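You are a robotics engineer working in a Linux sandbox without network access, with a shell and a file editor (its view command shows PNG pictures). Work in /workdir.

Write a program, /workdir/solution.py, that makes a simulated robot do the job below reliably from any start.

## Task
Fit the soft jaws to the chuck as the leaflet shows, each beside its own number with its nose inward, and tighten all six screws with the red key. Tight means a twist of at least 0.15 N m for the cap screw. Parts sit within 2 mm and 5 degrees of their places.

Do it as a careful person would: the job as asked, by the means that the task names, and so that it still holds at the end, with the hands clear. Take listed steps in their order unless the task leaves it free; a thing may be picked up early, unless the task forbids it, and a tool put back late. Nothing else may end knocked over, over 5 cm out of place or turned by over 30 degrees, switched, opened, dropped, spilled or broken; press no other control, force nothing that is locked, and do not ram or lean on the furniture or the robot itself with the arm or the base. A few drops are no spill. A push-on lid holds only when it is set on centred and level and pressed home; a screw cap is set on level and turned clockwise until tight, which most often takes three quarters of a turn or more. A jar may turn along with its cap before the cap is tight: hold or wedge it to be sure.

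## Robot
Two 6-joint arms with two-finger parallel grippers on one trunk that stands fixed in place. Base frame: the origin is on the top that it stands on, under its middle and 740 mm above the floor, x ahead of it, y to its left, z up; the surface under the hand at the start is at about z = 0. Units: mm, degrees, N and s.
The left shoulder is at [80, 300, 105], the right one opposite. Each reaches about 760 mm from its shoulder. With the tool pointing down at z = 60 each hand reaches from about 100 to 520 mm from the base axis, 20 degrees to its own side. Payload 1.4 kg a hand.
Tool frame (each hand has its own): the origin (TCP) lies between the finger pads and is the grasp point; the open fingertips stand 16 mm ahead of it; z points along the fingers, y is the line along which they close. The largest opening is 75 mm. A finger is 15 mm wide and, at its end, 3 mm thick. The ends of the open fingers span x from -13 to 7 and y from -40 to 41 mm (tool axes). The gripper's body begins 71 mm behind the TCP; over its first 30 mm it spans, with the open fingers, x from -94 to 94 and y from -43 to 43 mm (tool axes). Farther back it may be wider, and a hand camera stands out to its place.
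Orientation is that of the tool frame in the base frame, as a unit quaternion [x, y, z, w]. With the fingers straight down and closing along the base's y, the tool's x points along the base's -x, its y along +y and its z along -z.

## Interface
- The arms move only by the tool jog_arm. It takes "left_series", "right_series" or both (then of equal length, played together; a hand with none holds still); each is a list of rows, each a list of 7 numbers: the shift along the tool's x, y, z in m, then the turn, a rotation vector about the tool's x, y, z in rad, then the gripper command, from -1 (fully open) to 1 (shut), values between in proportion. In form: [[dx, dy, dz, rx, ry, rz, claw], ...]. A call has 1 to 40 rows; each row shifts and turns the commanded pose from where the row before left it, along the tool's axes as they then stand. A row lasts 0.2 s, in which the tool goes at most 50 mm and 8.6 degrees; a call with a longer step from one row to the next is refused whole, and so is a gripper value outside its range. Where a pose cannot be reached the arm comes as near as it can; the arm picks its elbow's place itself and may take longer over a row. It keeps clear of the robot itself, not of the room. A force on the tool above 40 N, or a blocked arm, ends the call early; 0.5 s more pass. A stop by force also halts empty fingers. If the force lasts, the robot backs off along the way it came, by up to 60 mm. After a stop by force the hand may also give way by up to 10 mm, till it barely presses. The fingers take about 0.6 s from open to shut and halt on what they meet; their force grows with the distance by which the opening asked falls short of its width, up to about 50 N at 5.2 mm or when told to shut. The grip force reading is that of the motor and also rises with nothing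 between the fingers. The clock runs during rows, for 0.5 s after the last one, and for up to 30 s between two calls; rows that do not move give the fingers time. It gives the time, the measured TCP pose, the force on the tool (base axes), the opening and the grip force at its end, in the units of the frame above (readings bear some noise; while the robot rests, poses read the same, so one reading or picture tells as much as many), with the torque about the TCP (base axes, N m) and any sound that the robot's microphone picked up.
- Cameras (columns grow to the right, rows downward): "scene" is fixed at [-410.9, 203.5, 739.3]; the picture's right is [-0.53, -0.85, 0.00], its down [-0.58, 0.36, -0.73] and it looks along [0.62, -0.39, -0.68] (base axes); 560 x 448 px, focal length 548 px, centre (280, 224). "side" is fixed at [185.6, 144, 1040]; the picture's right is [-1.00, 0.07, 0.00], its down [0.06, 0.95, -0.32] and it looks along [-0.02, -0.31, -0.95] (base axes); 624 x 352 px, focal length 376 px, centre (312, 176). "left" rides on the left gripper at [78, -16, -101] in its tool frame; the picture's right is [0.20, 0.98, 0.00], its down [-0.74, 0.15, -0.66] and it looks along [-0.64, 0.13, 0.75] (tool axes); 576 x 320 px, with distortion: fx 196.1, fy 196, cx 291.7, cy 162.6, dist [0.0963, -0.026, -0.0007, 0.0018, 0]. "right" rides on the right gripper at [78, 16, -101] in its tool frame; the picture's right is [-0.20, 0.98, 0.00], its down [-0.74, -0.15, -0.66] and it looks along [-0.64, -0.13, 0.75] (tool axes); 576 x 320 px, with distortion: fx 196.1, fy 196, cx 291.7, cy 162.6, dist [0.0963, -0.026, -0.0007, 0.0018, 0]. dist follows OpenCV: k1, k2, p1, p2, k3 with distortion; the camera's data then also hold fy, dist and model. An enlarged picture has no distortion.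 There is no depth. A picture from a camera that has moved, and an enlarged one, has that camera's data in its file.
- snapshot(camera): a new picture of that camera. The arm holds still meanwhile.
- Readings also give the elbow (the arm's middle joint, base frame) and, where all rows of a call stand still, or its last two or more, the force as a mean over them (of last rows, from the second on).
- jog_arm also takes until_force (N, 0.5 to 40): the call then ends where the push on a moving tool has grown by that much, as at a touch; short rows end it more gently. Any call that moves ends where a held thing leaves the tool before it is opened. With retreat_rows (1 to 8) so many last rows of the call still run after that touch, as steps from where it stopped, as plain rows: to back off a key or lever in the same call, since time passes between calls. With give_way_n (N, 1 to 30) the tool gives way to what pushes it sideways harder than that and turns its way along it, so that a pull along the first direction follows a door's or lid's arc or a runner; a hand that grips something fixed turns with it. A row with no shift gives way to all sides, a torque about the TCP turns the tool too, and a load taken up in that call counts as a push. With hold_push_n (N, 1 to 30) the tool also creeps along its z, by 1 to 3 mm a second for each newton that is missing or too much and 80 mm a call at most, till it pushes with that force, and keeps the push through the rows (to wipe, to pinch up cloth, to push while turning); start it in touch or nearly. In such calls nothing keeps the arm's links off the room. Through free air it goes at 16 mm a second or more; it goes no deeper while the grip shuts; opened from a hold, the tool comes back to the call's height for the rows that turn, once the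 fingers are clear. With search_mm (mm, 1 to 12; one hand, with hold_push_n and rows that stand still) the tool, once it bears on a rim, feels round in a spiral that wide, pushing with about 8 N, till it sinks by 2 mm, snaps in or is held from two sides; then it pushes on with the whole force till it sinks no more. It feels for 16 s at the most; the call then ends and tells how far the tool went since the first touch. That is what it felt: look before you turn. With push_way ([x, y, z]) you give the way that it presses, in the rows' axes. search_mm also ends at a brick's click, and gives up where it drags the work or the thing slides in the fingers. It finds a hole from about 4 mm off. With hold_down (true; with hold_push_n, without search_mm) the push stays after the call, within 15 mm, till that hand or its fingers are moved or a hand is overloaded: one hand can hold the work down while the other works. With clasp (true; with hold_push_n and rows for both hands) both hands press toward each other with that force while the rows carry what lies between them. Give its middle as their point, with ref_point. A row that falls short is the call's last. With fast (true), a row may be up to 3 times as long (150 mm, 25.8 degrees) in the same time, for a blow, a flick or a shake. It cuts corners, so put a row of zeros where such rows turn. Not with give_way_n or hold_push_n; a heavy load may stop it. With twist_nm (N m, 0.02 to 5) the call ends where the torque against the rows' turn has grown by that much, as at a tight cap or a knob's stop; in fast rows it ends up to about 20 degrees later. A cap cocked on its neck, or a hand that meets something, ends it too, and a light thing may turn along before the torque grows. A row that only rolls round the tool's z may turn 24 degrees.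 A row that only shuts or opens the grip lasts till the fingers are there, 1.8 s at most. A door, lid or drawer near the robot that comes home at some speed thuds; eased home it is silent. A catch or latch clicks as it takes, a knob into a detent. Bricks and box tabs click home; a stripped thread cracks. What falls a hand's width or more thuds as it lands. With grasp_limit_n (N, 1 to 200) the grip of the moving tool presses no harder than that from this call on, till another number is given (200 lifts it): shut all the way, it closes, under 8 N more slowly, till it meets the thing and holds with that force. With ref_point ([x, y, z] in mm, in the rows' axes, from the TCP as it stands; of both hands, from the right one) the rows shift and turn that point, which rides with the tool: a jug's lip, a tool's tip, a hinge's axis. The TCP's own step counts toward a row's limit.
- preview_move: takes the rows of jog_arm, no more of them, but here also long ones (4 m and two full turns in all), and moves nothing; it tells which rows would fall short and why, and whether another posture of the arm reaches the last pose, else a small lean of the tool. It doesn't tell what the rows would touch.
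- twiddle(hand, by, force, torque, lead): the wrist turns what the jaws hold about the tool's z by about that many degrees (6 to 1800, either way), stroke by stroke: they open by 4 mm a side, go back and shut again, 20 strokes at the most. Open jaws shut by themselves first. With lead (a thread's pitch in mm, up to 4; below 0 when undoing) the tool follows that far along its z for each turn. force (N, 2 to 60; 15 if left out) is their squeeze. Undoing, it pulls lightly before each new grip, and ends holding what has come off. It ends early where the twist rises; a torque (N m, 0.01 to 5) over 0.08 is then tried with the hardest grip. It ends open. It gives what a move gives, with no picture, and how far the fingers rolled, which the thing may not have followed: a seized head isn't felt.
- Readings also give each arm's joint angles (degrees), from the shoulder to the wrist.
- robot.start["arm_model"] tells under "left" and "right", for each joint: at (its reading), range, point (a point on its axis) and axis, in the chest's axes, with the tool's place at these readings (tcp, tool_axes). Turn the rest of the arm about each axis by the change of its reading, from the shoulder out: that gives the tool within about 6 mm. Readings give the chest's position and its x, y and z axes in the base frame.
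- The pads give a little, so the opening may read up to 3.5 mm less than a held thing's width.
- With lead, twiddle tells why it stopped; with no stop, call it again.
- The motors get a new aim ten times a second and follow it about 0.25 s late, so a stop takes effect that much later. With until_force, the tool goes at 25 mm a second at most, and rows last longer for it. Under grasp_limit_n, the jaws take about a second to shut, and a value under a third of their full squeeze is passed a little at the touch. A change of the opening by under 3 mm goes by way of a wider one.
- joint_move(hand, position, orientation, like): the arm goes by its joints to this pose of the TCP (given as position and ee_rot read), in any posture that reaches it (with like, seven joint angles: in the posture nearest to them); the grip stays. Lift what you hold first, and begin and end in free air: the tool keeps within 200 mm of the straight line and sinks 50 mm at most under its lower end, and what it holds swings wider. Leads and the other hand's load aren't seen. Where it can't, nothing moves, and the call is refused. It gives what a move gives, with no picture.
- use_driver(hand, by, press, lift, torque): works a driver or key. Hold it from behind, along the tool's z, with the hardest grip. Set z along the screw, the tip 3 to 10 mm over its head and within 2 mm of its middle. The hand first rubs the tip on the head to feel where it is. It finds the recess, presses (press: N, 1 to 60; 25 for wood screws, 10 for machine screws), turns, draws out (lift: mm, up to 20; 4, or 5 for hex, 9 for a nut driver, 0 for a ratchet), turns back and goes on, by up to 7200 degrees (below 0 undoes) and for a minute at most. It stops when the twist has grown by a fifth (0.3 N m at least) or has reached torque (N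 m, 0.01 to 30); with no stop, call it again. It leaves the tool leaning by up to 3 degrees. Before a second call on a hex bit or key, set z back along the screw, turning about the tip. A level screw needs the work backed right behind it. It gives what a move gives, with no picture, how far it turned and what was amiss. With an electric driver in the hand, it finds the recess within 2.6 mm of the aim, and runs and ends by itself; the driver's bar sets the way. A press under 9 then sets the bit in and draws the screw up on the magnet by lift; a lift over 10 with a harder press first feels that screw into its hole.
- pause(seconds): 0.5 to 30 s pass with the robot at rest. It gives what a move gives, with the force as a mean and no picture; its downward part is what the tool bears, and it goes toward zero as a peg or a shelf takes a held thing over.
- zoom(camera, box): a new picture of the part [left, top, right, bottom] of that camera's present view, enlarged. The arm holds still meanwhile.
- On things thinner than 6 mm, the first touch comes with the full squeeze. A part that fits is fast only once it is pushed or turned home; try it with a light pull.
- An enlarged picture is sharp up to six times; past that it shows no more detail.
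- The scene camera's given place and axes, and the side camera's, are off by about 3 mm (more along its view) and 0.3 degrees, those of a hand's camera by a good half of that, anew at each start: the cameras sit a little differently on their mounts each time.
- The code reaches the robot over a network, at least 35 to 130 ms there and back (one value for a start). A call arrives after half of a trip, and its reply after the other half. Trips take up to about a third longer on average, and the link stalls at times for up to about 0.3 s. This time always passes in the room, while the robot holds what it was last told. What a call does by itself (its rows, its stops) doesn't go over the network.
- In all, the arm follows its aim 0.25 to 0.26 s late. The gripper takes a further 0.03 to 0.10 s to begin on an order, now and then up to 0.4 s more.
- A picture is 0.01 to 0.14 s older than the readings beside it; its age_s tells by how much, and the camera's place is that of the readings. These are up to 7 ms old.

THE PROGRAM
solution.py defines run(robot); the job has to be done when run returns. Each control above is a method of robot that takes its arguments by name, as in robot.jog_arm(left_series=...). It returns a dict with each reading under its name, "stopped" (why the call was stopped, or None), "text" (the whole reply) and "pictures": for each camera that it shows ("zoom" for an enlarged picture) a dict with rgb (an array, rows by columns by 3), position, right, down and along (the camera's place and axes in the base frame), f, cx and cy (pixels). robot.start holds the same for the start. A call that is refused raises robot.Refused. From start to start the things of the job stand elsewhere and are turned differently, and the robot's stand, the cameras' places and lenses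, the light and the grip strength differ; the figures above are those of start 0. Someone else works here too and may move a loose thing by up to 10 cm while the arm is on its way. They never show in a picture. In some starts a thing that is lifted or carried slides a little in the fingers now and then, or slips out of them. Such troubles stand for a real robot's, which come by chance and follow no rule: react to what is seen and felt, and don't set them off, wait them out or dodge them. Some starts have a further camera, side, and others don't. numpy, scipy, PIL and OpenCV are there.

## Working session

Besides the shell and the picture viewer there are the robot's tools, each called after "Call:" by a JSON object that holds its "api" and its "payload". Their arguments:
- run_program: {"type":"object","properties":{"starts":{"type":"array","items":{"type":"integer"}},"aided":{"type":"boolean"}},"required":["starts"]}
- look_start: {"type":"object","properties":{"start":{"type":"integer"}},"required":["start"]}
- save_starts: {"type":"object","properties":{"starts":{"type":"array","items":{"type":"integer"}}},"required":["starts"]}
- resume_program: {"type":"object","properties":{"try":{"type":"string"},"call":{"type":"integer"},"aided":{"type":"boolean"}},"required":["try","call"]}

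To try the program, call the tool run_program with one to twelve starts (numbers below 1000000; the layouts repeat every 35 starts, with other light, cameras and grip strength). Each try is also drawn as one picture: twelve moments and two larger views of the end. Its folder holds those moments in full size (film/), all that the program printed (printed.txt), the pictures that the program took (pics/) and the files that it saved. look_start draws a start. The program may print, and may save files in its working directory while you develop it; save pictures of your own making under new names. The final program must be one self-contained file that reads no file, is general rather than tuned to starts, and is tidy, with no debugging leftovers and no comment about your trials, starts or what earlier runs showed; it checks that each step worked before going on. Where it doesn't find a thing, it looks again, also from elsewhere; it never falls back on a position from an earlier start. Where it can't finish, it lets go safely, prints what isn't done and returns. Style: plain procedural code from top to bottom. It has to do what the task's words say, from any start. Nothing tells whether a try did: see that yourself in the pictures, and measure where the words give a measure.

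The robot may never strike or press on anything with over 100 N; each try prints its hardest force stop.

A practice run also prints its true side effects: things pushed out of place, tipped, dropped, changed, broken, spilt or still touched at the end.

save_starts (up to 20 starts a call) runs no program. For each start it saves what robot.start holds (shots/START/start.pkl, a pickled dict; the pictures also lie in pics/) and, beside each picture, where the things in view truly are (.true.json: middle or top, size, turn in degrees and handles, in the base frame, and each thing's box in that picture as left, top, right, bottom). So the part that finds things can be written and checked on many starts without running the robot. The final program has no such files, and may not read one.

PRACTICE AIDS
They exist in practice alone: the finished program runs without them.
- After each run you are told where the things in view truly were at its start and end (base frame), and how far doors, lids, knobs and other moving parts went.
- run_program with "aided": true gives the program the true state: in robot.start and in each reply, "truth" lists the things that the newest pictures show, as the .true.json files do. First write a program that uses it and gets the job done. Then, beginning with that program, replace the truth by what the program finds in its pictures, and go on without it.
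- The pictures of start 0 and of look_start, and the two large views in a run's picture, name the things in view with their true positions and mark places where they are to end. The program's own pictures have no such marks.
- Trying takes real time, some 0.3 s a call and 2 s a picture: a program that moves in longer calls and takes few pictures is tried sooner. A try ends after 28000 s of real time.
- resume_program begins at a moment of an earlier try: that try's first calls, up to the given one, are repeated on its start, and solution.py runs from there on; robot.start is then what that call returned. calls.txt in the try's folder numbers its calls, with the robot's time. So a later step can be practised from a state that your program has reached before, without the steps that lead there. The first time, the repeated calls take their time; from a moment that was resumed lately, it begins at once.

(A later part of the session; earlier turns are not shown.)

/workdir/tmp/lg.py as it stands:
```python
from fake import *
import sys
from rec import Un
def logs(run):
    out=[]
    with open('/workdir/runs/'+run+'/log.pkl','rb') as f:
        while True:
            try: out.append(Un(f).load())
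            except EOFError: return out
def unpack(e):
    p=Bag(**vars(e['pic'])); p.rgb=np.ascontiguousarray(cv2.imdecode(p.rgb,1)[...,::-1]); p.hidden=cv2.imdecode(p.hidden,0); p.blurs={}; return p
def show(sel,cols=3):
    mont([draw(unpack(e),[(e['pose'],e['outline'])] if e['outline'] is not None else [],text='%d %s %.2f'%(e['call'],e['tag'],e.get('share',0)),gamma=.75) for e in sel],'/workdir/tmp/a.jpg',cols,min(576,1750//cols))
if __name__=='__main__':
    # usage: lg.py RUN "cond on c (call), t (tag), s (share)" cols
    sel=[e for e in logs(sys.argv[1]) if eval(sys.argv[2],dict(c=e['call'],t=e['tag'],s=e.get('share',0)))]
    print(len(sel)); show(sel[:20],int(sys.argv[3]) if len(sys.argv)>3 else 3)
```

Call:
{"api": "run_program", "payload": {"starts": [132,78,91,106,38,70]}}

```text
start 132: the program ran to its end; ended at 1386 s after 1046 calls; force stops 0; side effects: none; picture: runs/042_start132/film.png
truly, at the start (base frame, mm): soft jaw middle [165.0, -8.0, 15.0], turned 93.0 degrees; soft jaw middle [301.0, 149.0, 15.0], turned 46.0 degrees; soft jaw middle [294.0, -63.0, 15.0], turned -35.0 degrees; cap screw middle [434.0, -373.0, 18.0], turned 12.0 degrees; cap screw middle [547.0, -284.0, 5.0], turned -107.0 degrees; cap screw middle [430.0, -486.0, 18.0], turned 115.0 degrees; cap screw middle [541.0, -262.0, 5.0], turned -158.0 degrees; cap screw middle [590.0, -357.0, 24.0], turned 45.0 degrees; cap screw middle [648.0, -359.0, 18.0], turned -97.0 degrees; g clamp middle [304.0, 417.0, 13.0], turned -60.0 degrees; chuck leaflet middle [618.0, -69.0, 133.0], turned -45.0 degrees
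truly, at the end (base frame, mm): soft jaw middle [453.0, -183.0, 77.0], turned 45.0 degrees; soft jaw middle [376.0, -204.0, 77.0], turned 165.0 degrees; soft jaw middle [432.0, -260.0, 77.0], turned -75.0 degrees; cap screw middle [469.0, -168.0, 81.0], turned 30.0 degrees; cap screw middle [355.0, -198.0, 81.0], turned 177.0 degrees; cap screw middle [450.0, -186.0, 78.0], turned -37.0 degrees; cap screw middle [380.0, -205.0, 81.0], turned 121.0 degrees; cap screw middle [438.0, -281.0, 81.0], turned 175.0 degrees; duct tape middle [-14.0, 750.0, 24.0], turned -45.0 degrees; g clamp middle [304.0, 417.0, 13.0], turned -60.0 degrees; chuck leaflet middle [618.0, -69.0, 133.0], turned -45.0 degrees
Trying again: the screw is out of reach
Trying again: the screw is out of reach
Trying again: the screw is out of reach
Trying again: the screw is out of reach
Trying again: the screw wasn't caught
Trying again: the key wasn't caught
Trying again: the key isn't found
Trying again: the key isn't found
solution.py:514: RuntimeWarning: invalid value encountered in sqrt
  out = out * np.sqrt(1 - lean ** 2) + unit(view) * lean
Trying again: the key isn't found
Trying again: the key isn't found
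Trying again: the key isn't found
Trying again: the key isn't found
Trying again: the key isn't found
Trying again: the key isn't found
Trying again: the key isn't found
Not done: 0 jaws aren't fitted, 0 screws aren't in and 6 aren't tight.

start 78: the program ran to its end; ended at 2499 s after 1332 calls; force stops 0; side effects: none; picture: runs/042_start78/film.png
truly, at the start (base frame, mm): soft jaw middle [243.0, -63.0, 15.0], turned -179.0 degrees; soft jaw middle [235.0, 142.0, 15.0], turned -88.0 degrees; soft jaw middle [328.0, -6.0, 15.0], turned -5.0 degrees; cap screw middle [494.0, -349.0, 16.0], turned -41.0 degrees; cap screw middle [455.0, -414.0, 18.0], turned -165.0 degrees; cap screw middle [485.0, -517.0, 18.0], turned -62.0 degrees; cap screw middle [586.0, -221.0, 18.0], turned -146.0 degrees; cap screw middle [590.0, -357.0, 24.0], turned 45.0 degrees; cap screw middle [622.0, -389.0, 24.0], turned 45.0 degrees; g clamp middle [304.0, 417.0, 13.0], turned -60.0 degrees; chuck leaflet middle [691.0, -40.0, 133.0], turned -52.0 degrees
truly, at the end (base frame, mm): soft jaw middle [453.0, -183.0, 77.0], turned 45.0 degrees; soft jaw middle [376.0, -204.0, 77.0], turned 165.0 degrees; soft jaw middle [433.0, -260.0, 77.0], turned -75.0 degrees; duct tape middle [-14.0, 750.0, 24.0], turned -45.0 degrees; g clamp middle [304.0, 417.0, 13.0], turned -60.0 degrees; electric motor middle [-182.0, 882.0, 56.0], turned -65.0 degrees
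Trying again: the screw is out of reach
Trying again: the screw is out of reach
Trying again: the screw is out of reach
Done: three jaws are fitted, six screws are tight and the key is back in its holder.

start 91: the program ran to its end; ended at 1265 s after 780 calls; force stops 0; side effects: ch key is still touched; picture: runs/042_start91/film.png
truly, at the start (base frame, mm): soft jaw middle [308.0, -128.0, 15.0], turned 21.0 degrees; soft jaw middle [348.0, -23.0, 15.0], turned 174.0 degrees; soft jaw middle [251.0, -187.0, 15.0], turned 7.0 degrees; cap screw middle [215.0, -525.0, 24.0], turned 0.0 degrees; cap screw middle [182.0, -602.0, 16.0], turned 159.0 degrees; cap screw middle [60.0, -677.0, 18.0], turned 160.0 degrees; cap screw middle [332.0, -490.0, 18.0], turned -13.0 degrees; cap screw middle [330.0, -566.0, 18.0], turned -104.0 degrees; cap screw middle [374.0, -613.0, 18.0], turned 139.0 degrees; t-handle hex key middle [300.0, -720.0, 65.0], turned -90.0 degrees; g clamp middle [610.0, 180.0, 13.0], turned -105.0 degrees; chuck leaflet middle [532.0, -371.0, 133.0], turned -81.0 degrees; duct tape middle [620.0, 640.0, 24.0], turned -90.0 degrees
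truly, at the end (base frame, mm): soft jaw middle [292.0, -350.0, 77.0], turned 0.0 degrees; soft jaw middle [221.0, -310.0, 77.0], turned 120.0 degrees; soft jaw middle [221.0, -390.0, 77.0], turned -120.0 degrees; cap screw middle [211.0, -409.0, 81.0], turned -87.0 degrees; cap screw middle [313.0, -350.0, 76.0], turned 153.0 degrees; cap screw middle [224.0, -386.0, 81.0], turned 170.0 degrees; cap screw middle [287.0, -350.0, 79.0], turned 103.0 degrees; cap screw middle [224.0, -314.0, 81.0], turned -125.0 degrees; cap screw middle [211.0, -291.0, 81.0], turned 119.0 degrees; t-handle hex key middle [299.0, -718.0, 116.0], turned -91.0 degrees; wooden mallet middle [620.0, -820.0, 30.0], turned -84.0 degrees; chuck leaflet middle [532.0, -371.0, 133.0], turned -81.0 degrees
Trying again: the screw slipped from the fingers
Trying again: there is no room to turn the key
Trying again: there is no room to turn the key
Trying again: there is no room to turn the key
Trying again: there is no room to turn the key
Trying again: the key can't be brought there
Trying again: the key doesn't find a screw's socket
Trying again: there is no room to turn the key
Trying again: there is no room to turn the key
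Trying again: there is no room to turn the key
Trying again: there is no room to turn the key
Trying again: the key doesn't find a screw's socket
Trying again: there is no room to turn the key
Trying again: there is no room to turn the key
Trying again: there is no room to turn the key
Not done: 0 jaws aren't fitted, 0 screws aren't in and 5 aren't tight.

start 106: the program ran to its end; ended at 1710 s after 1194 calls; force stops 0; side effects: none; picture: runs/042_start106/film.png
truly, at the start (base frame, mm): soft jaw middle [199.0, -69.0, 15.0], turned 177.0 degrees; soft jaw middle [184.0, 120.0, 15.0], turned 107.0 degrees; soft jaw middle [295.0, 20.0, 15.0], turned 133.0 degrees; cap screw middle [439.0, -322.0, 16.0], turned -16.0 degrees; cap screw middle [370.0, -396.0, 18.0], turned -167.0 degrees; cap screw middle [433.0, -461.0, 18.0], turned 34.0 degrees; cap screw middle [426.0, -242.0, 18.0], turned -93.0 degrees; cap screw middle [520.0, -286.0, 24.0], turned 45.0 degrees; cap screw middle [646.0, -213.0, 18.0], turned -124.0 degrees; chuck leaflet middle [512.0, 200.0, 133.0], turned -40.0 degrees; t-handle hex key middle [651.0, -368.0, 65.0], turned -45.0 degrees; g clamp middle [233.0, 488.0, 13.0], turned -60.0 degrees
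truly, at the end (base frame, mm): soft jaw middle [382.0, -112.0, 77.0], turned 45.0 degrees; soft jaw middle [305.0, -133.0, 77.0], turned 165.0 degrees; soft jaw middle [362.0, -190.0, 77.0], turned -75.0 degrees; cap screw middle [284.0, -127.0, 81.0], turned -110.0 degrees; cap screw middle [368.0, -211.0, 81.0], turned -150.0 degrees; cap screw middle [380.0, -115.0, 77.0], turned 149.0 degrees; cap screw middle [361.0, -186.0, 81.0], turned -21.0 degrees; cap screw middle [398.0, -97.0, 77.0], turned -148.0 degrees; cap screw middle [309.0, -134.0, 81.0], turned -143.0 degrees; g clamp middle [233.0, 488.0, 13.0], turned -60.0 degrees
Trying again: the screw is out of reach
Trying again: the screw is out of reach
Trying again: the screw is out of reach
Trying again: the screw is out of reach
Trying again: the key doesn't find a screw's socket
Trying again: the key wasn't caught
solution.py:514: RuntimeWarning: invalid value encountered in sqrt
  out = out * np.sqrt(1 - lean ** 2) + unit(view) * lean
Trying again: the key isn't found
Trying again: the key isn't found
Trying again: the key isn't found
Trying again: the key isn't found
Trying again: the key isn't found
Trying again: the key isn't found
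Trying again: the key isn't found
Trying again: the key isn't found
Trying again: the key isn't found
Not done: 0 jaws aren't fitted, 0 screws aren't in and 6 aren't tight.

start 38: the program ran to its end; ended at 725 s after 473 calls; force stops 0; side effects: none; picture: runs/042_start38/film.png
truly, at the start (base frame, mm): soft jaw middle [183.0, -104.0, 15.0], turned -35.0 degrees; soft jaw middle [273.0, 101.0, 15.0], turned 91.0 degrees; soft jaw middle [293.0, -44.0, 15.0], turned -41.0 degrees; cap screw middle [314.0, -362.0, 18.0], turned 80.0 degrees; cap screw middle [484.0, -494.0, 18.0], turned 58.0 degrees; cap screw middle [535.0, -515.0, 18.0], turned -153.0 degrees; cap screw middle [544.0, -267.0, 18.0], turned 25.0 degrees; cap screw middle [620.0, -341.0, 16.0], turned -44.0 degrees; cap screw middle [648.0, -475.0, 18.0], turned -108.0 degrees; g clamp middle [304.0, 417.0, 13.0], turned -60.0 degrees; chuck leaflet middle [646.0, -69.0, 133.0], turned -52.0 degrees
truly, at the end (base frame, mm): soft jaw middle [453.0, -183.0, 77.0], turned 45.0 degrees; soft jaw middle [376.0, -204.0, 77.0], turned 165.0 degrees; soft jaw middle [432.0, -260.0, 77.0], turned -75.0 degrees; cap screw middle [432.0, -256.0, 81.0], turned 36.0 degrees; cap screw middle [469.0, -168.0, 81.0], turned 75.0 degrees; cap screw middle [438.0, -281.0, 81.0], turned -166.0 degrees; cap screw middle [450.0, -186.0, 81.0], turned 27.0 degrees; cap screw middle [620.0, -341.0, 16.0], turned -44.0 degrees; cap screw middle [380.0, -205.0, 81.0], turned -122.0 degrees; duct tape middle [-14.0, 750.0, 24.0], turned -45.0 degrees; g clamp middle [304.0, 417.0, 13.0], turned -60.0 degrees
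Trying again: a screw doesn't find its hole
Trying again: the screw isn't where it was seen
Trying again: the screw isn't where it was seen
Trying again: the screw isn't where it was seen
Trying again: the screw isn't where it was seen
Trying again: the screw isn't where it was seen
Trying again: the screw isn't where it was seen
Trying again: the screw isn't where it was seen
Trying again: the screw isn't where it was seen
Trying again: the screw isn't where it was seen
Trying again: the screw isn't where it was seen
Trying again: the screw isn't where it was seen
Trying again: the screw isn't where it was seen
Not done: 0 jaws aren't fitted, 1 screws aren't in and 6 aren't tight.

start 70: the program ran to its end; ended at 282 s after 218 calls; force stops 0; side effects: none; picture: runs/042_start70/film.png
truly, at the start (base frame, mm): soft jaw middle [39.0, -126.0, 15.0], turned -144.0 degrees; soft jaw middle [42.0, 139.0, 15.0], turned -179.0 degrees; soft jaw middle [192.0, 49.0, 15.0], turned -83.0 degrees; cap screw middle [251.0, -306.0, 18.0], turned 11.0 degrees; cap screw middle [414.0, -322.0, 24.0], turned 45.0 degrees; cap screw middle [418.0, -374.0, 18.0], turned 105.0 degrees; cap screw middle [435.0, -181.0, 18.0], turned -167.0 degrees; cap screw middle [497.0, -248.0, 18.0], turned 69.0 degrees; cap screw middle [548.0, -228.0, 18.0], turned 71.0 degrees; t-handle hex key middle [580.0, -368.0, 65.0], turned -45.0 degrees; chuck leaflet middle [458.0, 91.0, 133.0], turned -54.0 degrees; g clamp middle [163.0, 488.0, 13.0], turned -60.0 degrees
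truly, at the end (base frame, mm): soft jaw middle [312.0, -112.0, 77.0], turned 45.0 degrees; soft jaw middle [42.0, 139.0, 15.0], turned -179.0 degrees; soft jaw middle [291.0, -190.0, 77.0], turned -75.0 degrees; cap screw middle [251.0, -306.0, 18.0], turned 11.0 degrees; cap screw middle [418.0, -374.0, 18.0], turned 105.0 degrees; cap screw middle [435.0, -181.0, 18.0], turned -167.0 degrees; cap screw middle [548.0, -228.0, 18.0], turned 71.0 degrees; g clamp middle [163.0, 488.0, 13.0], turned -60.0 degrees
Trying again: the right hand is held up
Trying again: a jaw doesn't sit
Trying again: the right hand is held up
Trying again: the right hand is held up
Trying again: the jaw can't be gripped that way
Trying again: the jaw can't be gripped that way
Trying again: the jaw can't be gripped that way
Trying again: the jaw can't be gripped that way
Trying again: the jaw can't be gripped that way
Trying again: the jaw can't be gripped that way
Trying again: the jaw can't be gripped that way
Trying again: the jaw can't be gripped that way
Trying again: the jaw can't be gripped that way
Trying again: the jaw can't be gripped that way
Not done: 1 jaws aren't fitted, 6 screws aren't in and 6 aren't tight.
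```

```bash
cd /workdir/runs; for s in 132 78 91 106 38 70; do echo "--- $s"; grep "== step" 042_start$s/dbg.txt | tail -1; done; grep -n "key" 042_start132/dbg.txt | head -12; grep -n -A75 "^key hover" 042_start132/dbg.txt | cut -c1-150 | head -120
```

```text
--- 132
== step 27 call 1046 at 1339 s cpu 132 sim 1386
--- 78
== step 22 call 1331 at 2376 s cpu 87 sim 2492
--- 91
== step 25 call 780 at 1189 s cpu 42 sim 1265
--- 106
== step 27 call 1194 at 1603 s cpu 119 sim 1710
--- 38
== step 22 call 472 at 733 s cpu 109 sim 721
--- 70
== step 16 call 215 at 344 s cpu 19 sim 267
18:key? [ 446.46 -405.24  110.  ] 0.46 0.23 24 [ 443.1  -375.26    9.03] -101
19:key? [ 429.19 -330.    110.  ] 0.66 0.24 24 [ 413.53 -364.15   10.42] -85
20:key? [ 399.11 -360.82  110.  ] 0.62 0.29 29 [ 422.21 -357.09   11.67] -91
26:key? [ 721.86 -419.9   110.  ] 0.8 0.92 98 [ 734.16 -427.23    7.18] -44
230:key hover 0.0 70.0 0.9734513274336283 110 [ 8.08 -1.82 -1.45 -0.22 -0.12 -0.69] [0.58 0.2  0.05 0.13 0.11 0.14]
231:grasp key 17.1 50.7
267:grasp key 17.1 49.7
307:grasp key 0.0 37.4
308:TROUBLE the key wasn't caught
310:lookout right [374.05 -86.05 195.  ] 82 spot_key 85.1 of 178.6
311:key? [ 451.39 -158.03  110.  ] 0.42 0.31 29 [ 453.15 -124.92    9.42] 98
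312:key? [ 342.1  -168.57  110.  ] 0.47 0.33 31 [ 352.84 -180.19    9.14] 42
230:key hover 0.0 70.0 0.9734513274336283 110 [ 8.08 -1.82 -1.45 -0.22 -0.12 -0.69] [0.58 0.2  0.05 0.13 0.11 0.14]
231-grasp key 17.1 50.7
232-in hand 0.81 59 [ 0.9   1.   -0.22 -0.61  0.09 -0.26] gap 17.1
233-      crept [-0.    2.06 -0.22]
234-plan strokes 120 13.798206908941603
235-in hand 0.85 63 [ 2.66 -0.29  1.27  0.25  1.07  0.71] gap 17.1
236-touch [-1.81  0.29 -0.24] [0. 0. 0.]
237-   entry 0 False [ 2.05 -0.8  -3.  ] 0
238-      hold [-1.3  2.4 -0.1] 2.8
239-   stroke 121 [-0.09 -3.84 -0.78] 7.5 0 -0.03 False
240-in hand 0.96 70 [-3.35  0.8  -1.47  0.09  0.04 -0.21] gap 17.1
241-      crept [-0.69 -0.09 -0.2 ]
242-   entry 0 False [-2.64  1.18 -6.35] 0
243-in hand 0.83 60 [ 0.34 -0.01  1.07  0.33  2.44  0.79] gap 17.1
244-   entry 1 False [-2.53  0.87 -5.39] 0
245-   stroke 240 [-0.35  0.55  0.61] 6.6 1 0.01 False
246-in hand 0.92 66 [-0.89  0.3  -1.57 -0.22 -0.01 -0.3 ] gap 17.1
247-      crept [-1.24  0.02 -0.71]
248-   entry 0 False [-1.73  0.88 -6.39] 0
249-in hand 0.86 62 [ 3.06 -0.32  0.87  0.18  0.75  0.59] gap 17.1
250-   entry 1 False [ 0.96  0.31 -5.39] 0
251-   stroke 360 [ 0.84 -3.7   1.07] 5.8 0 0.04 False
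252-in hand 0.97 70 [-3.31  0.42 -1.25 -0.05  0.24 -0.29] gap 17.1
253-      crept [-1.49 -0.11 -1.09]
254-   entry 0 False [-2.22  0.67 -5.51] 0
255-   stroke 479 [0.53 0.27 0.33] 4.9 0 0.03 False
256-in hand 0.89 64 [-0.45  0.1  -0.47 -0.07 -0.17 -0.25] gap 17.1
257-      crept [-1.94  0.13 -1.55]
258-   entry 0 False [-1.43  0.14 -5.37] 0
259-   stroke 598 [0.26 0.84 0.96] 4.0 1 0.04 False
260-in hand 0.9 64 [-0.77  0.21 -0.29  0.28  0.76 -0.35] gap 17.1
261-      crept [-2.71 -0.16 -1.85]
262-   entry 0 False [-0.32  0.72 -4.71] 0
263-   stroke 719 [0.73 0.53 0.67] 3.5 1 0.06 False
264-in hand 0.94 67 [-0.25 -0.06 -0.48 -0.16  0.35 -0.34] gap 17.1
265-      crept [-2.96  0.07 -2.33]
266-      hold [-0.2  2.   0. ] 2.0
267-grasp key 17.1 49.7
268-in hand 0.86 62 [-0.14 -0.01 -0.4   0.88 -0.06  0.41] gap 17.1
269-   entry 0 False [-0.62  0.22 -4.64] 0
270-   stroke 839 [0.6  0.77 0.86] 2.9 1 0.08 False
271-in hand 0.88 63 [-0.11 -0.17 -0.36 -0.05 -0.02  0.16] gap 17.1
272-      crept [-1.11 -0.08 -1.39]
273-   entry 0 False [-0.18  0.38 -4.35] 0
274-   stroke 959 [0.81 0.62 0.61] 2.5 0 0.03 False
275-in hand 0.9 64 [-0.88  0.05 -0.55 -0.   -0.06 -0.27] gap 17.1
276-      crept [-1.99 -0.03 -1.94]
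277-   entry 0 False [-1.48 -2.13  0.22] 0
278-in hand 0.86 62 [ 2.08 -0.37  0.83  0.17  1.46  0.65] gap 17.1
279-   entry 1 False [ 0.43 -2.55 -0.37] -66
280-in hand 0.9 64 [ 0.22  0.   -0.12 -0.04  0.96  0.38] gap 17.1
281-   entry 2 True [ 0.91 -3.01 -0.36] -66
282-in hand 0.9 65 [-0.23 -0.13 -0.16 -0.11  1.02  0.36] gap 17.1
283-   entry 3 False [-2.83  3.71 -2.66] -66
284-      hold [-1.3  3.5  0.3] 3.7
285-   stroke 1013 [-1.15 -1.72  1.17] 3.0 0 0.05 False
286-in hand 0.9 64 [-1.62 -0.02 -1.24 -0.36 -0.59 -0.66] gap 17.1
287-      crept [-1.54  0.08 -2.64]
288-      hold [ 3.1  2.7 -2. ] 4.6
289-   entry 0 False [-3.45 -1.56 -3.94] 0
290-      hold [-6.6  1.5 -0.4] 6.8
291-in hand 0.7 50 [0.8  1.39 0.9  1.01 1.12 0.31] gap 17.1
292-   entry 1 False [-1.93 -1.25 -2.79] -1
293-   stroke 1132 [-2.06 -3.87  1.19] 3.2 0 0.05 False
294-in hand 0.79 55 [-2.2   0.2  -0.87  0.17  0.17 -1.27] gap 17.1
295-      crept [-2.94 -0.37 -2.62]
296-      hold [5.6 5.  2.8] 8.0
297-   entry 0 False [-3.62  0.05 -3.76] -1
298-      hold [-5.9  2.5  0.2] 6.5
299-in hand 0.73 51 [ 2.64 -0.46  0.6  -0.2   1.19  0.15] gap 17.1
300-   entry 1 False [-2.47 -0.21 -3.05] -1
301-   stroke 1251 [-1.12 -2.75  1.29] 3.3 0 0.02 False
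302-in hand 0.94 66 [-3.86 -1.11 -1.38 -0.96  0.39 -0.88] gap 17.1
303-      crept [-4.16  0.09 -3.39]
304-      hold [ 2.2  1.8 -1.3] 3.1
305-  [call 583] SOUND ['heard: thud']
```

View /workdir/runs/042_start132/film.png

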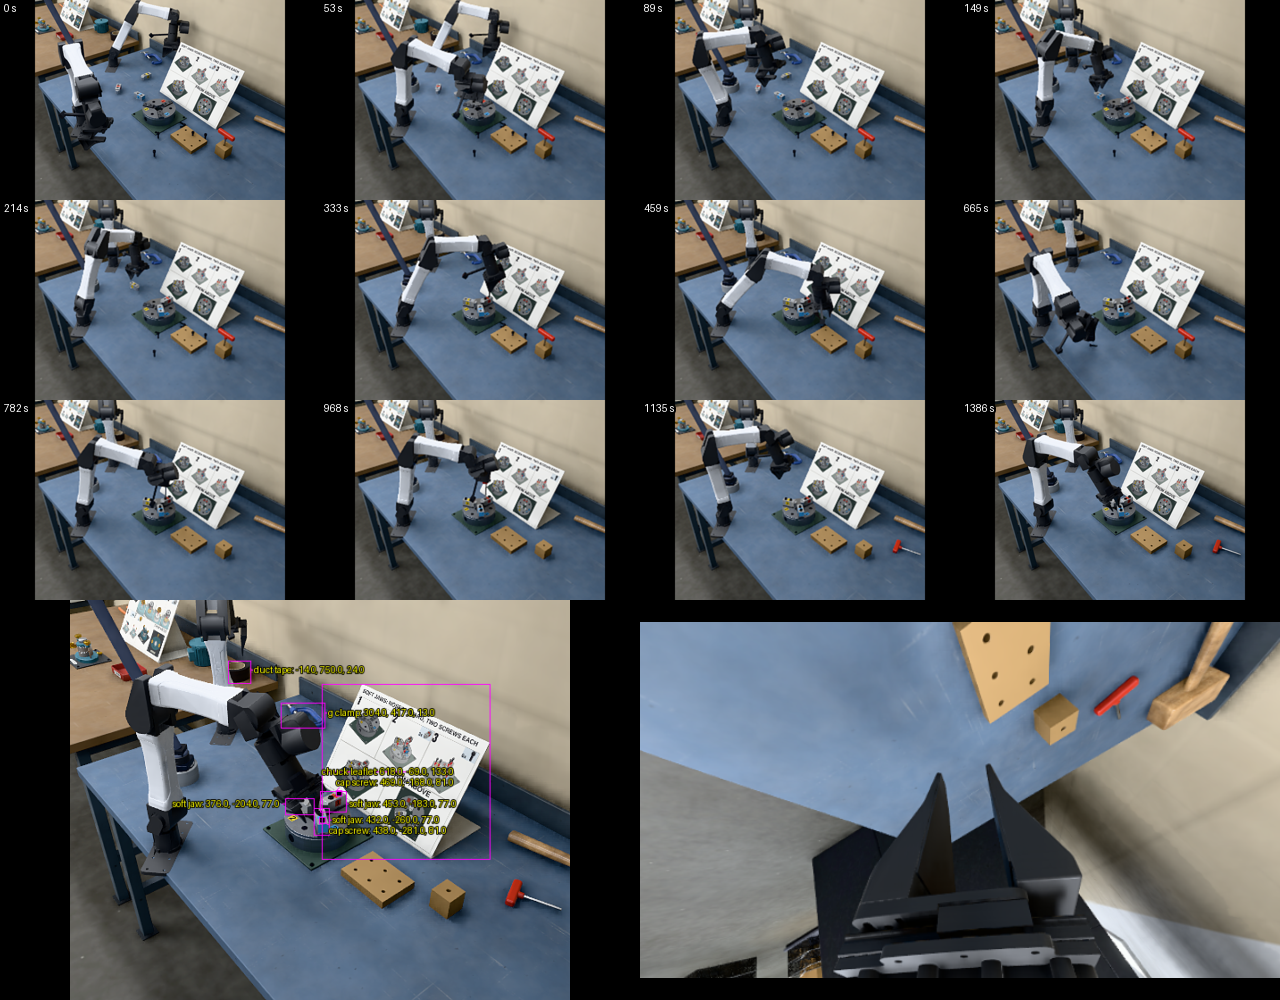

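```bash
cd /workdir/runs; awk '/^key hover/{p=1} p' 042_start106/dbg.txt | grep -v "crept\|lookout\|key?" | cut -c1-110 | awk '/^in hand/{h=" | "$3" "$5" "$6" "$7" "$8" "$9" "$10" "$11; printf "%s",h; next} {printf "\n%s",$0}' | head -150
```

```text
key hover 0.0 55.0 0.9484536082474226 92 [ 6.02  1.5  -2.04 -0.39  0.1  -0.65] [1.57 0.19 0.31 0.12 0.29 0.18]
grasp key 17.3 52.8 | 0.93 [ 0.2 -0.09 -1.79 -0.75 1.85 -0.16]
plan strokes 120 18.573407568175032 | 0.92 [ 2.18 -0.05 -0.17 0.21 0.84 0.56]
touch [-4.97 -2.36 -2.98] [0. 0. 0.]
   entry 0 False [-1.38  0.19 -4.37] -66
      hold [-1.5  2.5 -0. ] 2.9
   stroke 54 [-1.03  2.33  0.38] 6.5 1 0.06 False | 0.89 [-1.56 0.76 -0.06 0.27 0.22 0.25] gap
   entry 0 False [-2.83 -2.28  0.35] 0 | 0.87 [ 0.63 0.01 -0.38 0.19 1.6 0.75]
   entry 1 False [-0.28  0.5  -4.77] 0
   stroke 173 [-0.85  3.23  0.51] 5.9 1 0.06 False | 0.89 [-1.32 0.29 0.21 -0.02 0.08 0.01] gap
   entry 0 False [-0.88  0.27 -4.07] 0
   stroke 293 [-0.97  4.08  0.32] 5.5 1 0.03 False | 0.89 [-0.5 0.1 -0.29 0.06 0.44 0.15] gap
   entry 0 False [-0.58  0.37 -4.45] 0
   stroke 413 [-1.2   4.26  0.77] 5.1 1 -0.0 False | 0.89 [-0.65 0.09 -0.29 0.07 0.78 0.18] gap
   entry 0 False [-0.67 -0.16 -4.24] 0
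   stroke 533 [-1.26  4.4   0.76] 4.7 1 0.02 False | 0.89 [-0.47 0.07 -0.2 -0. 0.7 0.15] gap
   entry 0 False [-0.3   0.15 -4.05] 0
   stroke 653 [-1.71  5.49  0.42] 4.4 1 0.1 False | 0.89 [-0.62 0.02 -0.26 0.02 1.03 0.2 ]
   entry 0 False [-0.21  0.15 -4.41] 0
   stroke 773 [-0.97  4.47  0.81] 3.9 0 0.03 False | 0.91 [-0.38 0.04 -0.15 0.01 0.77 0.02] gap
   entry 0 False [-0.04 -0.11 -4.04] 0
   stroke 893 [-1.1   3.98  0.44] 3.6 1 0.06 False | 0.93 [-0.77 0.04 -0.34 0.07 1.41 0.14] gap
      hold [-0.6  2.5 -0.4] 2.6
grasp key 17.3 53.0 | 0.86 [ 0.08 0.03 -0.1 0.32 0.86 0.54]
   entry 0 False [ 0.18 -0.43 -4.22] 0
   stroke 1013 [-1.88  4.46  0.54] 3.2 1 0.07 False | 0.84 [-0.55 0.46 -0.31 0.31 1.24 0.3 ]
   entry 0 False [ 0.06  0.08 -4.26] 0
   stroke 1133 [-0.77  3.62  0.63] 2.8 0 0.04 False | 0.84 [-0.71 0.16 -0.21 0.05 1.12 0.01] gap
   entry 0 False [ 0.22  0.18 -4.26] 0
   stroke 1253 [-1.37  4.44  0.58] 2.4 1 0.05 False | 0.83 [-0.55 0.07 -0.27 0.03 1.52 0.13] gap
   entry 0 False [-0.05  0.01 -4.17] 0
   stroke 1373 [-1.68  4.91  0.48] 2.0 1 0.08 False | 0.87 [-0.62 0.1 -0.21 0.07 1.5 -0.15] gap
   entry 0 False [ 1.23 -0.13 -1.56] 0 | 0.83 [ 1.72 -0.29 -2.6 -0.02 2.47 0.22]
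   entry 1 False [ 0.57 -1.77  0.79] -66 | 0.93 [ 1.6 -0.24 0.58 -0.03 1.68 0.36]
   entry 2 False [-4.25 -0.02 -0.55] -67 | 0.93 [-0.26 -0.01 -0.18 0. 1.88 0.4 ]
   entry 3 True [-5.07 -0.5  -0.83] -66 | 0.88 [-0.54 -0.05 -0.21 -0.02 2.23 0.49] gap
   entry 4 False [-4.5  -3.31 -0.77] -67 | 0.9 [-0.19 -0.05 -0.07 -0.01 2.33 0.46] gap
   entry 5 True [-4.94 -3.74 -0.73] -66 | 0.91 [-0.46 0.04 -0.11 0.03 2.55 0.48] gap
   entry 6 False [-4.89 -1.28 -0.49] -66 | 0.9 [-0.66 0.08 -0.19 0.04 2.73 0.46] gap
TROUBLE the key doesn't find a screw's socket
== step 17 call 554 at 890 s cpu 57 sim 940
plan strokes 120 18.889092037652787 | 0.91 [ 0.76 -0.13 0.05 -0.08 2.04 0.34]
touch [-3.23 -0.14 -1.88] [ 0.37 -1.73  0.  ]
   entry 0 False [-5.6   0.18 -5.95] 0
      hold [-6.7 -0.1 -1.3] 6.8 | 0.94 [ 0.04 -0.12 0. -0.14 1.99 0.48]
   entry 1 False [-4.28  3.16 -5.82] 0
      hold [-6.1 -0.3 -0.2] 6.1 | 0.9 [-0.09 0.02 0.01 -0.02 1.94 0.53] gap
   entry 2 False [-5.72 -4.09 -0.54] -67 | 0.93 [-3.05 0.32 -6.01 0.22 3.92 0.22] gap
   entry 3 True [-15.56  -3.56 -10.55] -1 | 0.96 [ 0.07 -0.03 0.06 -0.07 2.29 0.07]
   entry 4 False [-8.3   1.31 -6.32] 0 | 0.93 [ 0.2 -0.1 0.02 -0.07 2.2 0.19]
   entry 5 False [ 3.67 -0.8  -4.05] 0
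      hold [-1.8  1.7  0.2] 2.5
   stroke 120 [ 0.81 -3.41  0.25] 6.6 0 0.03 False | 0.91 [-1.55 0.36 -0.03 0.07 1.54 0.01] gap
      hold [0.2 0.4 0.3] 0.6
grasp key 17.1 53.1 | 0.83 [-1.77 0.63 -1.78 -0.12 1.62 -0.47] gap
   entry 0 False [-1.89  0.93 -4.99] 0
   stroke 239 [ 0.36 -0.43  0.16] 5.9 1 0.05 False | 0.78 [-2.21 0.25 0.14 -0.07 0.91 -0.95] gap
      hold [-0.4  2.   1.4] 2.5
grasp key 17.3 53.0 | 0.78 [-2.95 0.8 0.22 -0.48 -0.48 -0.93] gap
   entry 0 False [-4.6   1.07 -4.  ] -1
      hold [-0.6  0.2 -0.1] 0.7
   stroke 358 [-2.19  4.1   0.03] 5.7 1 0.06 False | 0.78 [ 0.17 0.06 -0.15 0.12 -0.34 -1.23]
   entry 0 False [-2.66  0.39 -4.33] 0
   stroke 477 [-1.87  4.09  0.42] 5.2 1 0.03 False | 0.8 [-0.07 -0.01 -0.29 0.05 -0.16 -1.28] gap
   entry 0 False [-1.11  0.43 -4.02] 0
   stroke 597 [-0.56  2.78  0.17] 4.9 1 0.02 False | 0.87 [-0.78 0.13 -0.79 0.48 3.21 -0.6 ]
   entry 0 False [-0.82  0.42 -5.08] 0
   stroke 717 [-1.31  3.85  0.42] 4.2 0 0.03 False | 0.91 [-0.08 0.04 -0.35 0.33 4.53 -0.13] gap
   entry 0 False [ 0.18  0.21 -4.99] 0
   stroke 837 [-0.62  3.01  0.4 ] 3.5 0 0.03 False | 0.9 [-0.87 -0.02 -0.31 -0.07 2.39 -0.22] gap
   entry 0 False [-0.23  0.06 -4.68] 0
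   stroke 957 [-1.19  3.7   0.6 ] 2.9 0 0.07 False | 0.9 [-0.38 -0.02 -0.23 0.03 2.79 -0.17] gap
   entry 0 False [-0.15  0.06 -4.42] 0
   stroke 1077 [-0.93  3.47  0.33] 2.5 1 0.04 False | 0.93 [-0.12 -0.02 -0.16 0.17 3.52 0.09] gap
      hold [-1.2  2.4  0.2] 2.7
grasp key 17.3 53.3 | 0.83 [-2. 0.4 -0.49 -0.29 2.19 -0.87] gap
   entry 0 False [-0.02 -0.17 -4.19] 0
   stroke 1197 [-1.67  3.46  0.33] 2.1 1 0.04 False | 0.88 [-0.58 0.06 -0.22 0.09 2.81 -0.68] gap
   entry 0 False [-0.4  -0.04 -4.5 ] 0
   stroke 1317 [-1.34  3.66  0.66] 1.6 1 0.0 False | 0.87 [-0.65 0.1 -0.32 0.18 3.41 -0.6 ]
   entry 0 False [-2.29 -1.91 -0.12] 0 | 0.79 [ 0.26 -0.77 -2.44 -0.29 3.91 -0.33]
   entry 1 False [-2.65  1.99 -2.56] -66
      hold [-2.9  6.2  0.1] 6.8 | 0.7 [-3.93 0.51 0.09 0.08 2.92 -0.69] gap
   entry 2 True [-5.38  2.93 -2.27] -66 | 0.72 [ 0.87 -0.2 -0.21 -0.23 1.34 -0.69]
   entry 3 False [-2.85  4.03 -2.35] -66 | 0.71 [-1.13 0.1 -0.11 0.07 1.85 -0.75] gap
   entry 4 True [-4.46  4.07 -1.32] -66 | 0.73 [-2.03 -0.26 -1.52 -0.31 2.05 -1.01] gap
   entry 5 False [-3.37 -3.52 -2.89] -34
      hold [-3.2  2.3  0.1] 3.9
   stroke 1404 [-1.02 -3.03  0.42] 2.1 0 -0.0 False | 0.75 [-1.79 0.05 -0.14 -0.01 2.69 -1.04] gap
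      hold [5.4 6.2 3.9] 9.1
   entry 0 False [-2.8  -1.44 -2.96] -1
      hold [-4.8 -1.   0. ] 4.9 | 0.81 [ 1.65 -0.15 0.22 0.32 4.51 -0.48]
   entry 1 False [-2.81 -1.66 -2.91] 0
      hold [-5.8  0.7  0.1] 5.8 | 0.85 [-0.22 0.01 0.03 0.11 3.3 -0.32] gap
   entry 2 True [-12.57  -1.43 -12.02] -1 | 0.82 [ 1.26 -0.14 -0.09 -0.06 1.87 -0.23]
   entry 3 False [-2.67  0.44 -2.72] 0
   stroke 1523 [-0.81 -3.89  0.95] 2.3 0 -0.01 False | 0.83 [-1.79 0.13 -0.6 -0.31 -0.31 -0.87] gap
      hold [2.7 2.9 0.7] 4.0
  [call 730] SOUND ['heard: thud, thud']
grasp key 0.0 40.0
TROUBLE the key wasn't caught
== step 18 call 736 at 1251 s cpu 61 sim 1322
TROUBLE the key isn't found
== step 19 call 787 at 1292 s cpu 68 sim 1365
TROUBLE the key isn't found
== step 20 call 838 at 1331 s cpu 74 sim 1406
TROUBLE the key isn't found
== step 21 call 889 at 1371 s cpu 81 sim 1452
TROUBLE the key isn't found
== step 22 call 940 at 1408 s cpu 87 sim 1493
TROUBLE the key isn't found
== step 23 call 991 at 1448 s cpu 94 sim 1539
TROUBLE the key isn't found
== step 24 call 1042 at 1485 s cpu 101 sim 1578
TROUBLE the key isn't found
== step 25 call 1093 at 1523 s cpu 107 sim 1620
TROUBLE the key isn't found
== step 26 call 1143 at 1564 s cpu 112 sim 1666
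TROUBLE the key isn't found
== step 27 call 1194 at 1603 s cpu 119 sim 1710
```

```bash
cd /workdir/runs; awk '/^key hover/{p=1} p' 042_start78/dbg.txt | grep -v "crept\|lookout\|key?\|in hand" | cut -c1-110 | awk '/entry/{printf " e%s%s %s %s %s",$2,($3=="True"?"c":""),$4 $5,$6,$7 $8; next} /hold/{printf " h%s",$NF; next} /stroke /{printf " => %s\n",$0; next} {printf "\n%s\n",$0}' | grep -v '^$' | cut -c1-330
```

```text
key hover 0.0 70.0 0.8613861386138614 87 [ 6.07  3.04 -0.52  0.36  0.11 -0.27] [0.67 0.21 0.09 0.14 0.17 0.15]
grasp key 17.2 54.0
plan strokes 120 12.908851905810268
touch [-0.5  -0.11 -1.7 ] [0. 0. 0.]
 e0 [0.55 -0.79 1.73]-66 e1 [-0.571.47 1.38] -66 e2 [1.14 -3.15 -3.12]-33 h3.4 =>    stroke 87 [-1.78 -1.2  -0.75] 6.8 0 0.05 False
 e0 [-1.54-0.49 -1.03] 0 e1 [-0.971.37 -3.72] -66 =>    stroke 141 [-1.08  0.36 -0.93] 6.9 0 0.03 False
 e0 [-2.442. -5.44] 0 h0.7 =>    stroke 260 [-0.99  3.44 -0.94] 6.3 1 0.04 False
 e0 [-2.111.62 -5.68] 0 =>    stroke 380 [-0.52  4.13  0.11] 5.4 1 0.05 False
 e0 [-0.890.91 -4.99] 0 =>    stroke 500 [-0.12  2.58  0.14] 4.7 1 0.04 False
 h2.2
grasp key 17.2 53.8
 e0 [-0.761.25 -4.92] 0 =>    stroke 620 [ 0.97  4.33 -0.11] 4.0 1 0.06 False
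 e0 [-0.560.34 -4.72] 0 =>    stroke 740 [-0.42  4.69 -0.06] 3.4 0 -0.0 False
 e0 [-0.430.13 -4.13] 0 =>    stroke 860 [-0.14  4.1  -0.24] 3.1 1 0.05 False
 e0 [0. 0.16 -4.51]0 =>    stroke 980 [-0.05  4.36  0.23] 2.6 1 0.06 False
 e0 [0.05 -0.15 -4.54]0 =>    stroke 1101 [-0.19  3.1   0.39] 2.1 0 0.04 False
 e0 [0.43 -0.13 -4.62]0 =>    stroke 1220 [-0.14  3.18  0.27] 1.5 1 0.06 False
 e0 [0.26 0.28 -3.91]0 =>    stroke 1340 [-0.12  3.98 -0.19] 1.2 1 -0.01 False
 h1.5
grasp key 17.2 53.9
 e0 [-0.17-0.07 -4.34] 0
STOP stopped in row 14 (right hand): the torque grew by the amount asked; the commanded pose is now the measur
 =>    stroke 1432 [0.71 2.7  0.77] 0.9 29 -0.0 True
   wring 3 0.27
   wring 6 0.27
   wring 9 0.36
== step 15 call 564 at 856 s cpu 73 sim 877
plan strokes 120 13.030799518055783
touch [-1.3  -0.96 -1.73] [ 1.62 -0.39  0.  ]
 e0 [0.65 -1.88 0.47]-66 e1 [-0.1.14 1.87] -66 e2 [-0.7-3.78 1.83] -66 e3 [-7.87-0.23 -5.81] -1 h7.4 e4 [2.37 0.35 -3.61]0 h1.0 =>    stroke 120 [ 0.29 -2.59 -0.46] 7.1 0 0.09 False
 e0 [-3.640.79 -5.1 ]-1 h0.4 =>    stroke 239 [-0.58  2.36 -0.46] 6.5 0 0.03 False
 e0 [-2.580.61 -5.13] -1 =>    stroke 358 [-0.81  3.38  0.12] 5.7 1 0.06 False
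 e0 [-0.811.26 -4.59] 0 =>    stroke 479 [0.14 2.67 0.01] 5.2 0 0.05 False
 e0 [-1.30.05 -4.52] 0 =>    stroke 598 [-0.44  3.54  0.06] 4.7 0 0.08 False
 e0 [-0.460.12 -4.88] 0 =>    stroke 718 [-0.38  2.59  0.14] 4.1 1 0.03 False
 h2.0
grasp key 17.2 54.6
 e0 [-0.30.03 -5.02] 0 =>    stroke 838 [ 0.34  1.58 -0.38] 3.4 0 0.02 False
 h2.8
grasp key 17.2 54.0
 e0 [-4.55-4.77 -5.16] 0 e1 [1.92 -0.53 -4.01]1 =>    stroke 959 [ 0.02 -0.38  0.04] 3.1 0 0.08 False
 h2.6
grasp key 17.2 54.0
 e0 [1.18 -1.02 -5.72]0 =>    stroke 1079 [-0.69 -1.78  0.07] 2.1 0 0.03 False
 h2.0
grasp key 17.2 54.5
 e0 [-4.71-1.6 -2.98] -1 h5.9 e1 [1.88 -0.02 -3.92]0 =>    stroke 1199 [ 0.44 -2.2  -0.27] 1.8 0 0.1 False
 h1.1
grasp key 17.2 54.1
 e0 [-0.60.08 -4.94] 0 =>    stroke 1319 [-0.72 -0.14  0.26] 1.1 0 0.04 False
 h2.5
grasp key 17.2 53.7
 e0 [-3.79-1.47 -2.92] 0 h7.7 e1 [-3.21-0.47 -3.59] -1 h4.9 e2 [1.94 -0.21 -4.61]0 =>    stroke 1439 [ 0.59 -3.26 -0.46] 0.6 0 0.25 False
 e0 [-0.28-0.4 -1.28] 0 e1 [-0.97-0.95 -0.09] -66 e2 [-1.181.26 -0.27] -66 e3 [1.74 -3.02 0.37]-66 e4 [-1.6-0.78 -1.48] -66 e5c [-0.70. -4.79] 0
STOP stopped in row 3 (right hand): the torque grew by the amount asked; the commanded pose is now the measure
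 =>    stroke 1444 [-0.2   1.93  0.29] 0.4 115 -0.33 True
   wring 3 0.18
   wring 6 0.38
 h0.5
grasp key 17.2 54.2
== step 16 call 772 at 1254 s cpu 77 sim 1292
plan strokes 120 14.542721917978547
touch [-2.39  0.68 -2.32] [ 1.46 -0.09  0.  ]
 e0 [-2.590.54 -4.15] -33 h3.0 =>    stroke 87 [-1.    4.03 -0.64] 6.3 1 -0.03 False
 h2.1
grasp key 17.2 53.9
 e0 [1.1 -0.03 -4.64]0 =>    stroke 208 [0.04 2.74 0.04] 5.8 0 0.02 False
 h2.0
grasp key 17.2 53.5
 e0 [0.69 0.3 -5.28]0 =>    stroke 328 [0.15 2.23 0.28] 5.0 0 0.04 False
 h1.5
grasp key 17.2 53.9
 e0 [-0.930.37 -4.25] 0 =>    stroke 448 [0.37 3.41 0.19] 4.6 1 0.04 False
 e0 [-0.50.07 -4.31] 0 =>    stroke 568 [0.24 3.17 0.05] 4.2 1 0.01 False
 h1.7
grasp key 17.2 53.7
 e0 [0.18 0.67 -4.2] =>    stroke 688 [ 1.52  3.33 -0.2 ] 3.8 0 0.04 False
 e0 [0.23 -0.21 -4.58]0 =>    stroke 809 [0.34 3.43 0.28] 3.2 0 0.02 False
 e0 [0.29 0.11 -4.49]0 =>    stroke 928 [0.33 3.81 0.19] 2.8 0 0.01 False
 e0 [-0.23-0.02 -4.35] 0 =>    stroke 1048 [0.37 3.83 0.32] 2.3 0 -0.01 False
 e0 [0.34 0.44 -4.01]0 =>    stroke 1168 [0.63 3.83 0.38] 2.0 1 0.04 False
 e0 [0.24 -0.27 -4.15]0 =>    stroke 1288 [0.26 3.53 0.14] 1.7 0 0.05 False
 e0 [0.47 0.03 -3.52]0 =>    stroke 1408 [ 0.48  3.34 -0.27] 1.6 1 0.24 False
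 e0 [-0.15-0.36 -4.35] 0
STOP stopped in row 3 (right hand): the torque grew by the amount asked; the commanded pose is now the measure
 =>    stroke 1415 [0.47 1.55 0.07] 1.5 114 -0.02 True
   wring 3 0.05
   wring 6 0.27
   wring 9 0.46
== step 17 call 869 at 1454 s cpu 79 sim 1513
plan strokes 120 12.42773695017347
touch [-2.31 -0.14 -1.74] [ 0.78 -1.42  0.  ]
 e0 [0.54 -1.46 1.58]-66 e1 [0.180.77 1.23] -66 e2 [1.23 -2.38 -1.62]-66 e3c [1.91 -4.77 1.11]-66 e4 [-6.50.96 -6.64] 0 e5 [2.31 -0.16 -4.64]0 h1.5 =>    stroke 120 [-0.34 -1.34 -0.53] 6.3 0 0.06 False
 h1.7
grasp key 17.2 53.7
 e0 [-0.47-0.29 -0.92] 0 e1 [-0.150.17 -4.18] 0 =>    stroke 240 [ 0.47 -2.1  -0.01] 6.0 0 0.07 False
 e0 [-0.8-1.05 -0.76] 0 e1 [1.08 0.23 -4.3] =>    stroke 360 [ 0.46 -3.29 -0.05] 5.5 0 0.05 False
 h0.5
grasp key 17.2 53.3
 e0 [-5.820.87 -6.15] -1 e1 [0.92 0.16 -4.06]0 =>    stroke 481 [ 0.33 -3.83  0.15] 5.2 0 0.03 False
 e0 [-2.54-1.12 -0.76] 0 e1 [0.44 -0.26 -4.09]0 =>    stroke 601 [-0.11 -3.59  0.13] 4.9 0 0.03 False
 e0 [-6.4-0.23 -5.48] -1 e1 [0.5 -0.11 -4.44]0 =>    stroke 721 [-0.2  -3.89  0.02] 4.4 0 -0.01 False
 h0.9
grasp key 17.2 53.9
 e0 [-4.79-0.05 -4.87] 0 h6.6 e1 [-3.590.31 -4.27] 0 h8.0 e2 [-4.152.44 -4.21] -1 h6.1 e3 [-4.-1.45 -4.12] 0 h7.0 e4 [-6.140.75 -3.82] 0 e5 [1.49 -0.02 -4.62]0 =>    stroke 842 [ 0.22 -6.2   0.04] 3.9 0 0.0 False
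 e0 [-5.67-0.78 -4.54] -1 e1 [-4.11-1.74 -3.59] 0 h4.3 e2 [0.41 0.32 -4.01]0 =>    stroke 962 [ 0.46 -5.02  0.38] 3.6 0 0.01 False
 e0 [-0.98-2.17 -0.61] 0 e1 [1.79 -0.01 -4.21]1 =>    stroke 1083 [ 0.55 -6.94  0.38] 3.2 -1 -0.02 False
 e0 [1.75 -0.47 -5.02]0 =>    stroke 1203 [ 0.05 -8.63  0.14] 2.5 -1 0.0 False
 e0 [0.4 -0.29 -4.82]0 =>    stroke 1323 [-0.14 -7.42  0.19] 1.9 0 0.03 False
 e0 [0.62 -0.34 -5.04]0 =>    stroke 1444 [-0.19 -7.77  0.57] 1.1 0 0.04 False
 h1.9
grasp key 17.2 54.2
 e0 [0.8 -0.6 -4.89]0
STOP stopped in row 4 (right hand): the torque grew by the amount asked; the commanded pose is now the measure
 =>    stroke 1461 [2.12 0.83 0.5 ] 0.9 102 -0.05 True
   wring 3 0.03
   wring 6 0.28
   wring 9 0.33
   wring 12 0.37
 h2.2
grasp key 17.2 54.3
== step 18 call 1071 at 1843 s cpu 82 sim 1923
plan strokes 120 10.974765795200968
touch [-1.98 -1.19 -2.52] [1.73 0.41 0.  ]
 e0 [1.13 0.19 -3.91]0 h0.9 =>    stroke 121 [ 0.38 -3.07 -0.51] 6.8 0 -0.01 False
 e0 [-1.530.08 -5.1 ]0 =>    stroke 241 [ 0.29 -0.51  0.04] 6.0 0 -0.0 False
 h1.3
grasp key 17.2 54.2
 e0 [-0.560.09 -5.78] 0 =>    stroke 361 [ 0.14 -1.02  0.23] 5.0 0 0.03 False
 e0 [-1.220.02 -4.31] 0 =>    stroke 481 [-0.53 -0.15 -0.08] 4.6 0 -0.01 False
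 h1.4
grasp key 17.2 53.9
 e0 [0.03 0.34 -5.03]0 =>    stroke 601 [ 0.4  -0.79  0.24] 3.9 0 0.08 False
 e0 [-0.520.37 -4.52] 0 =>    stroke 722 [ 0.54 -0.24  0.28] 3.4 0 0.05 False
 e0 [0.06 -0. -4.07]0 =>    stroke 842 [ 0.46 -0.75 -0.  ] 3.1 0 0.06 False
 e0 [-0.20.28 -4.37] 0 =>    stroke 962 [ 0.75 -0.27  0.33] 2.6 0 0.07 False
 h0.9
grasp key 17.2 54.1
 e0 [-2.870.51 -4.13] 0 =>    stroke 1082 [-0.99  3.96 -0.02] 2.3 1 0.01 False
 h2.2
grasp key 17.2 53.8
 e0 [-0.95-0.22 -4.29] 0 =>    stroke 1202 [-0.45  2.27 -0.  ] 1.9 0 0.06 False
 h1.2
grasp key 17.2 54.4
 e0 [-1.750.33 -3.81] 0 =>    stroke 1321 [-0.49  4.96  0.18] 1.6 1 0.05 False
 e0 [-1.470.14 -3.93] 0 =>    stroke 1441 [-0.44  4.43  0.36] 1.4 1 0.17 False
 e0 [-0.790.07 -4.18] 0
STOP stopped in row 4 (right hand): the torque grew by the amount asked; the commanded pose is now the measure
 =>    stroke 1451 [0.33 1.76 0.78] 1.4 111 -0.0 True
   wring 3 -0.01
   wring 6 0.2
   wring 9 0.41
== step 19 call 1174 at 2078 s cpu 84 sim 2149
plan strokes 120 9.94605659730079
touch [-2.97 -0.85 -1.56] [1.71 0.94 0.  ]
 e0 [-0.37-0.32 -2.9 ]-66 h1.9 =>    stroke 54 [-1.5   1.05 -1.53] 7.9 0 0.06 False
 e0 [-7.24.03 -8.26] 0 e1 [-6.462.34 -7.63] 0 e2 [1.09 2.66 -4.97]1 =>    stroke 175 [ 1.41 -0.35 -0.33] 7.2 0 -0.0 False
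 e0 [-0.290.07 -1.89] 0 e1 [1.56 1.56 -5.24]1 =>    stroke 296 [ 2.07 -1.87 -0.09] 6.4 0 0.08 False
 h0.7
grasp key 17.2 53.8
 e0 [-0.63-1.96 -1.48] 0 e1 [-0.270.6 -5.27] 0 =>    stroke 416 [ 0.57  0.7  -0.14] 5.6 0 0.04 False
 h1.5
grasp key 17.2 54.3
 e0 [0.24 -0.89 -1.14]0 e1 [1.11 0.42 -4.97]0 =>    stroke 537 [ 1.39 -1.99  0.11] 4.9 0 0.01 False
 e0 [-0.35-0.48 -0.79] 0 e1 [0.83 0.45 -4.68]0 =>    stroke 657 [ 1.87 -2.07  0.29] 4.3 0 0.01 False
 e0 [0.46 -0.22 -0.58]0 e1 [-0.55-0.57 -4.57] 0 =>    stroke 777 [ 0.46 -0.68 -0.09] 3.8 0 0.02 False
 h0.3
grasp key 17.2 54.3
 e0 [-4.55-0.02 -4.82] 0 h4.1 =>    stroke 897 [-1.32 -6.04  0.39] 3.4 0 0.01 False
 e0 [-3.760.31 -4.4 ]0 h3.0 =>    stroke 1016 [-2.46 -4.59  0.07] 3.2 0 -0.0 False
 h4.3 e0 [1.11 1.73 -4.39]0 =>    stroke 1136 [0.04 2.85 0.22] 2.7 0 0.03 False
 h0.8
grasp key 17.2 53.7
 e0 [0.98 1.29 -4.96]0 =>    stroke 1257 [-0.48  2.46  0.14] 2.0 0 0.04 False
 e0 [0.33 1.13 -4.65]0 =>    stroke 1377 [ 0.19  2.93 -0.05] 1.5 0 0.06 False
 e0 [0.3 0.93 -4.4] =>    stroke 1498 [0.39 2.45 0.34] 1.0 0 0.02 False
 e0 [0.41 0.36 -4.22]0 =>    stroke 1618 [-0.07  2.56 -0.11] 0.6 0 -0.02 False
 e0 [0.12 0.43 -4.06]1
STOP stopped in row 7 (right hand): the torque grew by the amount asked; the commanded pose is now the measure
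 =>    stroke 1657 [1.56 0.55 0.41] 0.6 82 -0.03 True
   wring 3 0.23
   wring 6 0.33
   wring 9 0.34
   wring 12 0.41
== step 20 call 1316 at 2355 s cpu 87 sim 2462
   feel 0 [ 1.43 -0.89 -2.92]
   deeper -5.133207250014166
   feel 1 [-0.88  1.58 -7.82]
   deeper -11.312077847323309
key down [1.23 1.65 3.03]
key home 0.8504672897196262 91
== step 21 call 1331 at 2376 s cpu 87 sim 2492
== step 22 call 1331 at 2376 s cpu 87 sim 2492
```

```bash
cd /workdir/tmp; python lg.py 042_start106 "t=='key' and 470<c<560" 4
```

```text
15
```

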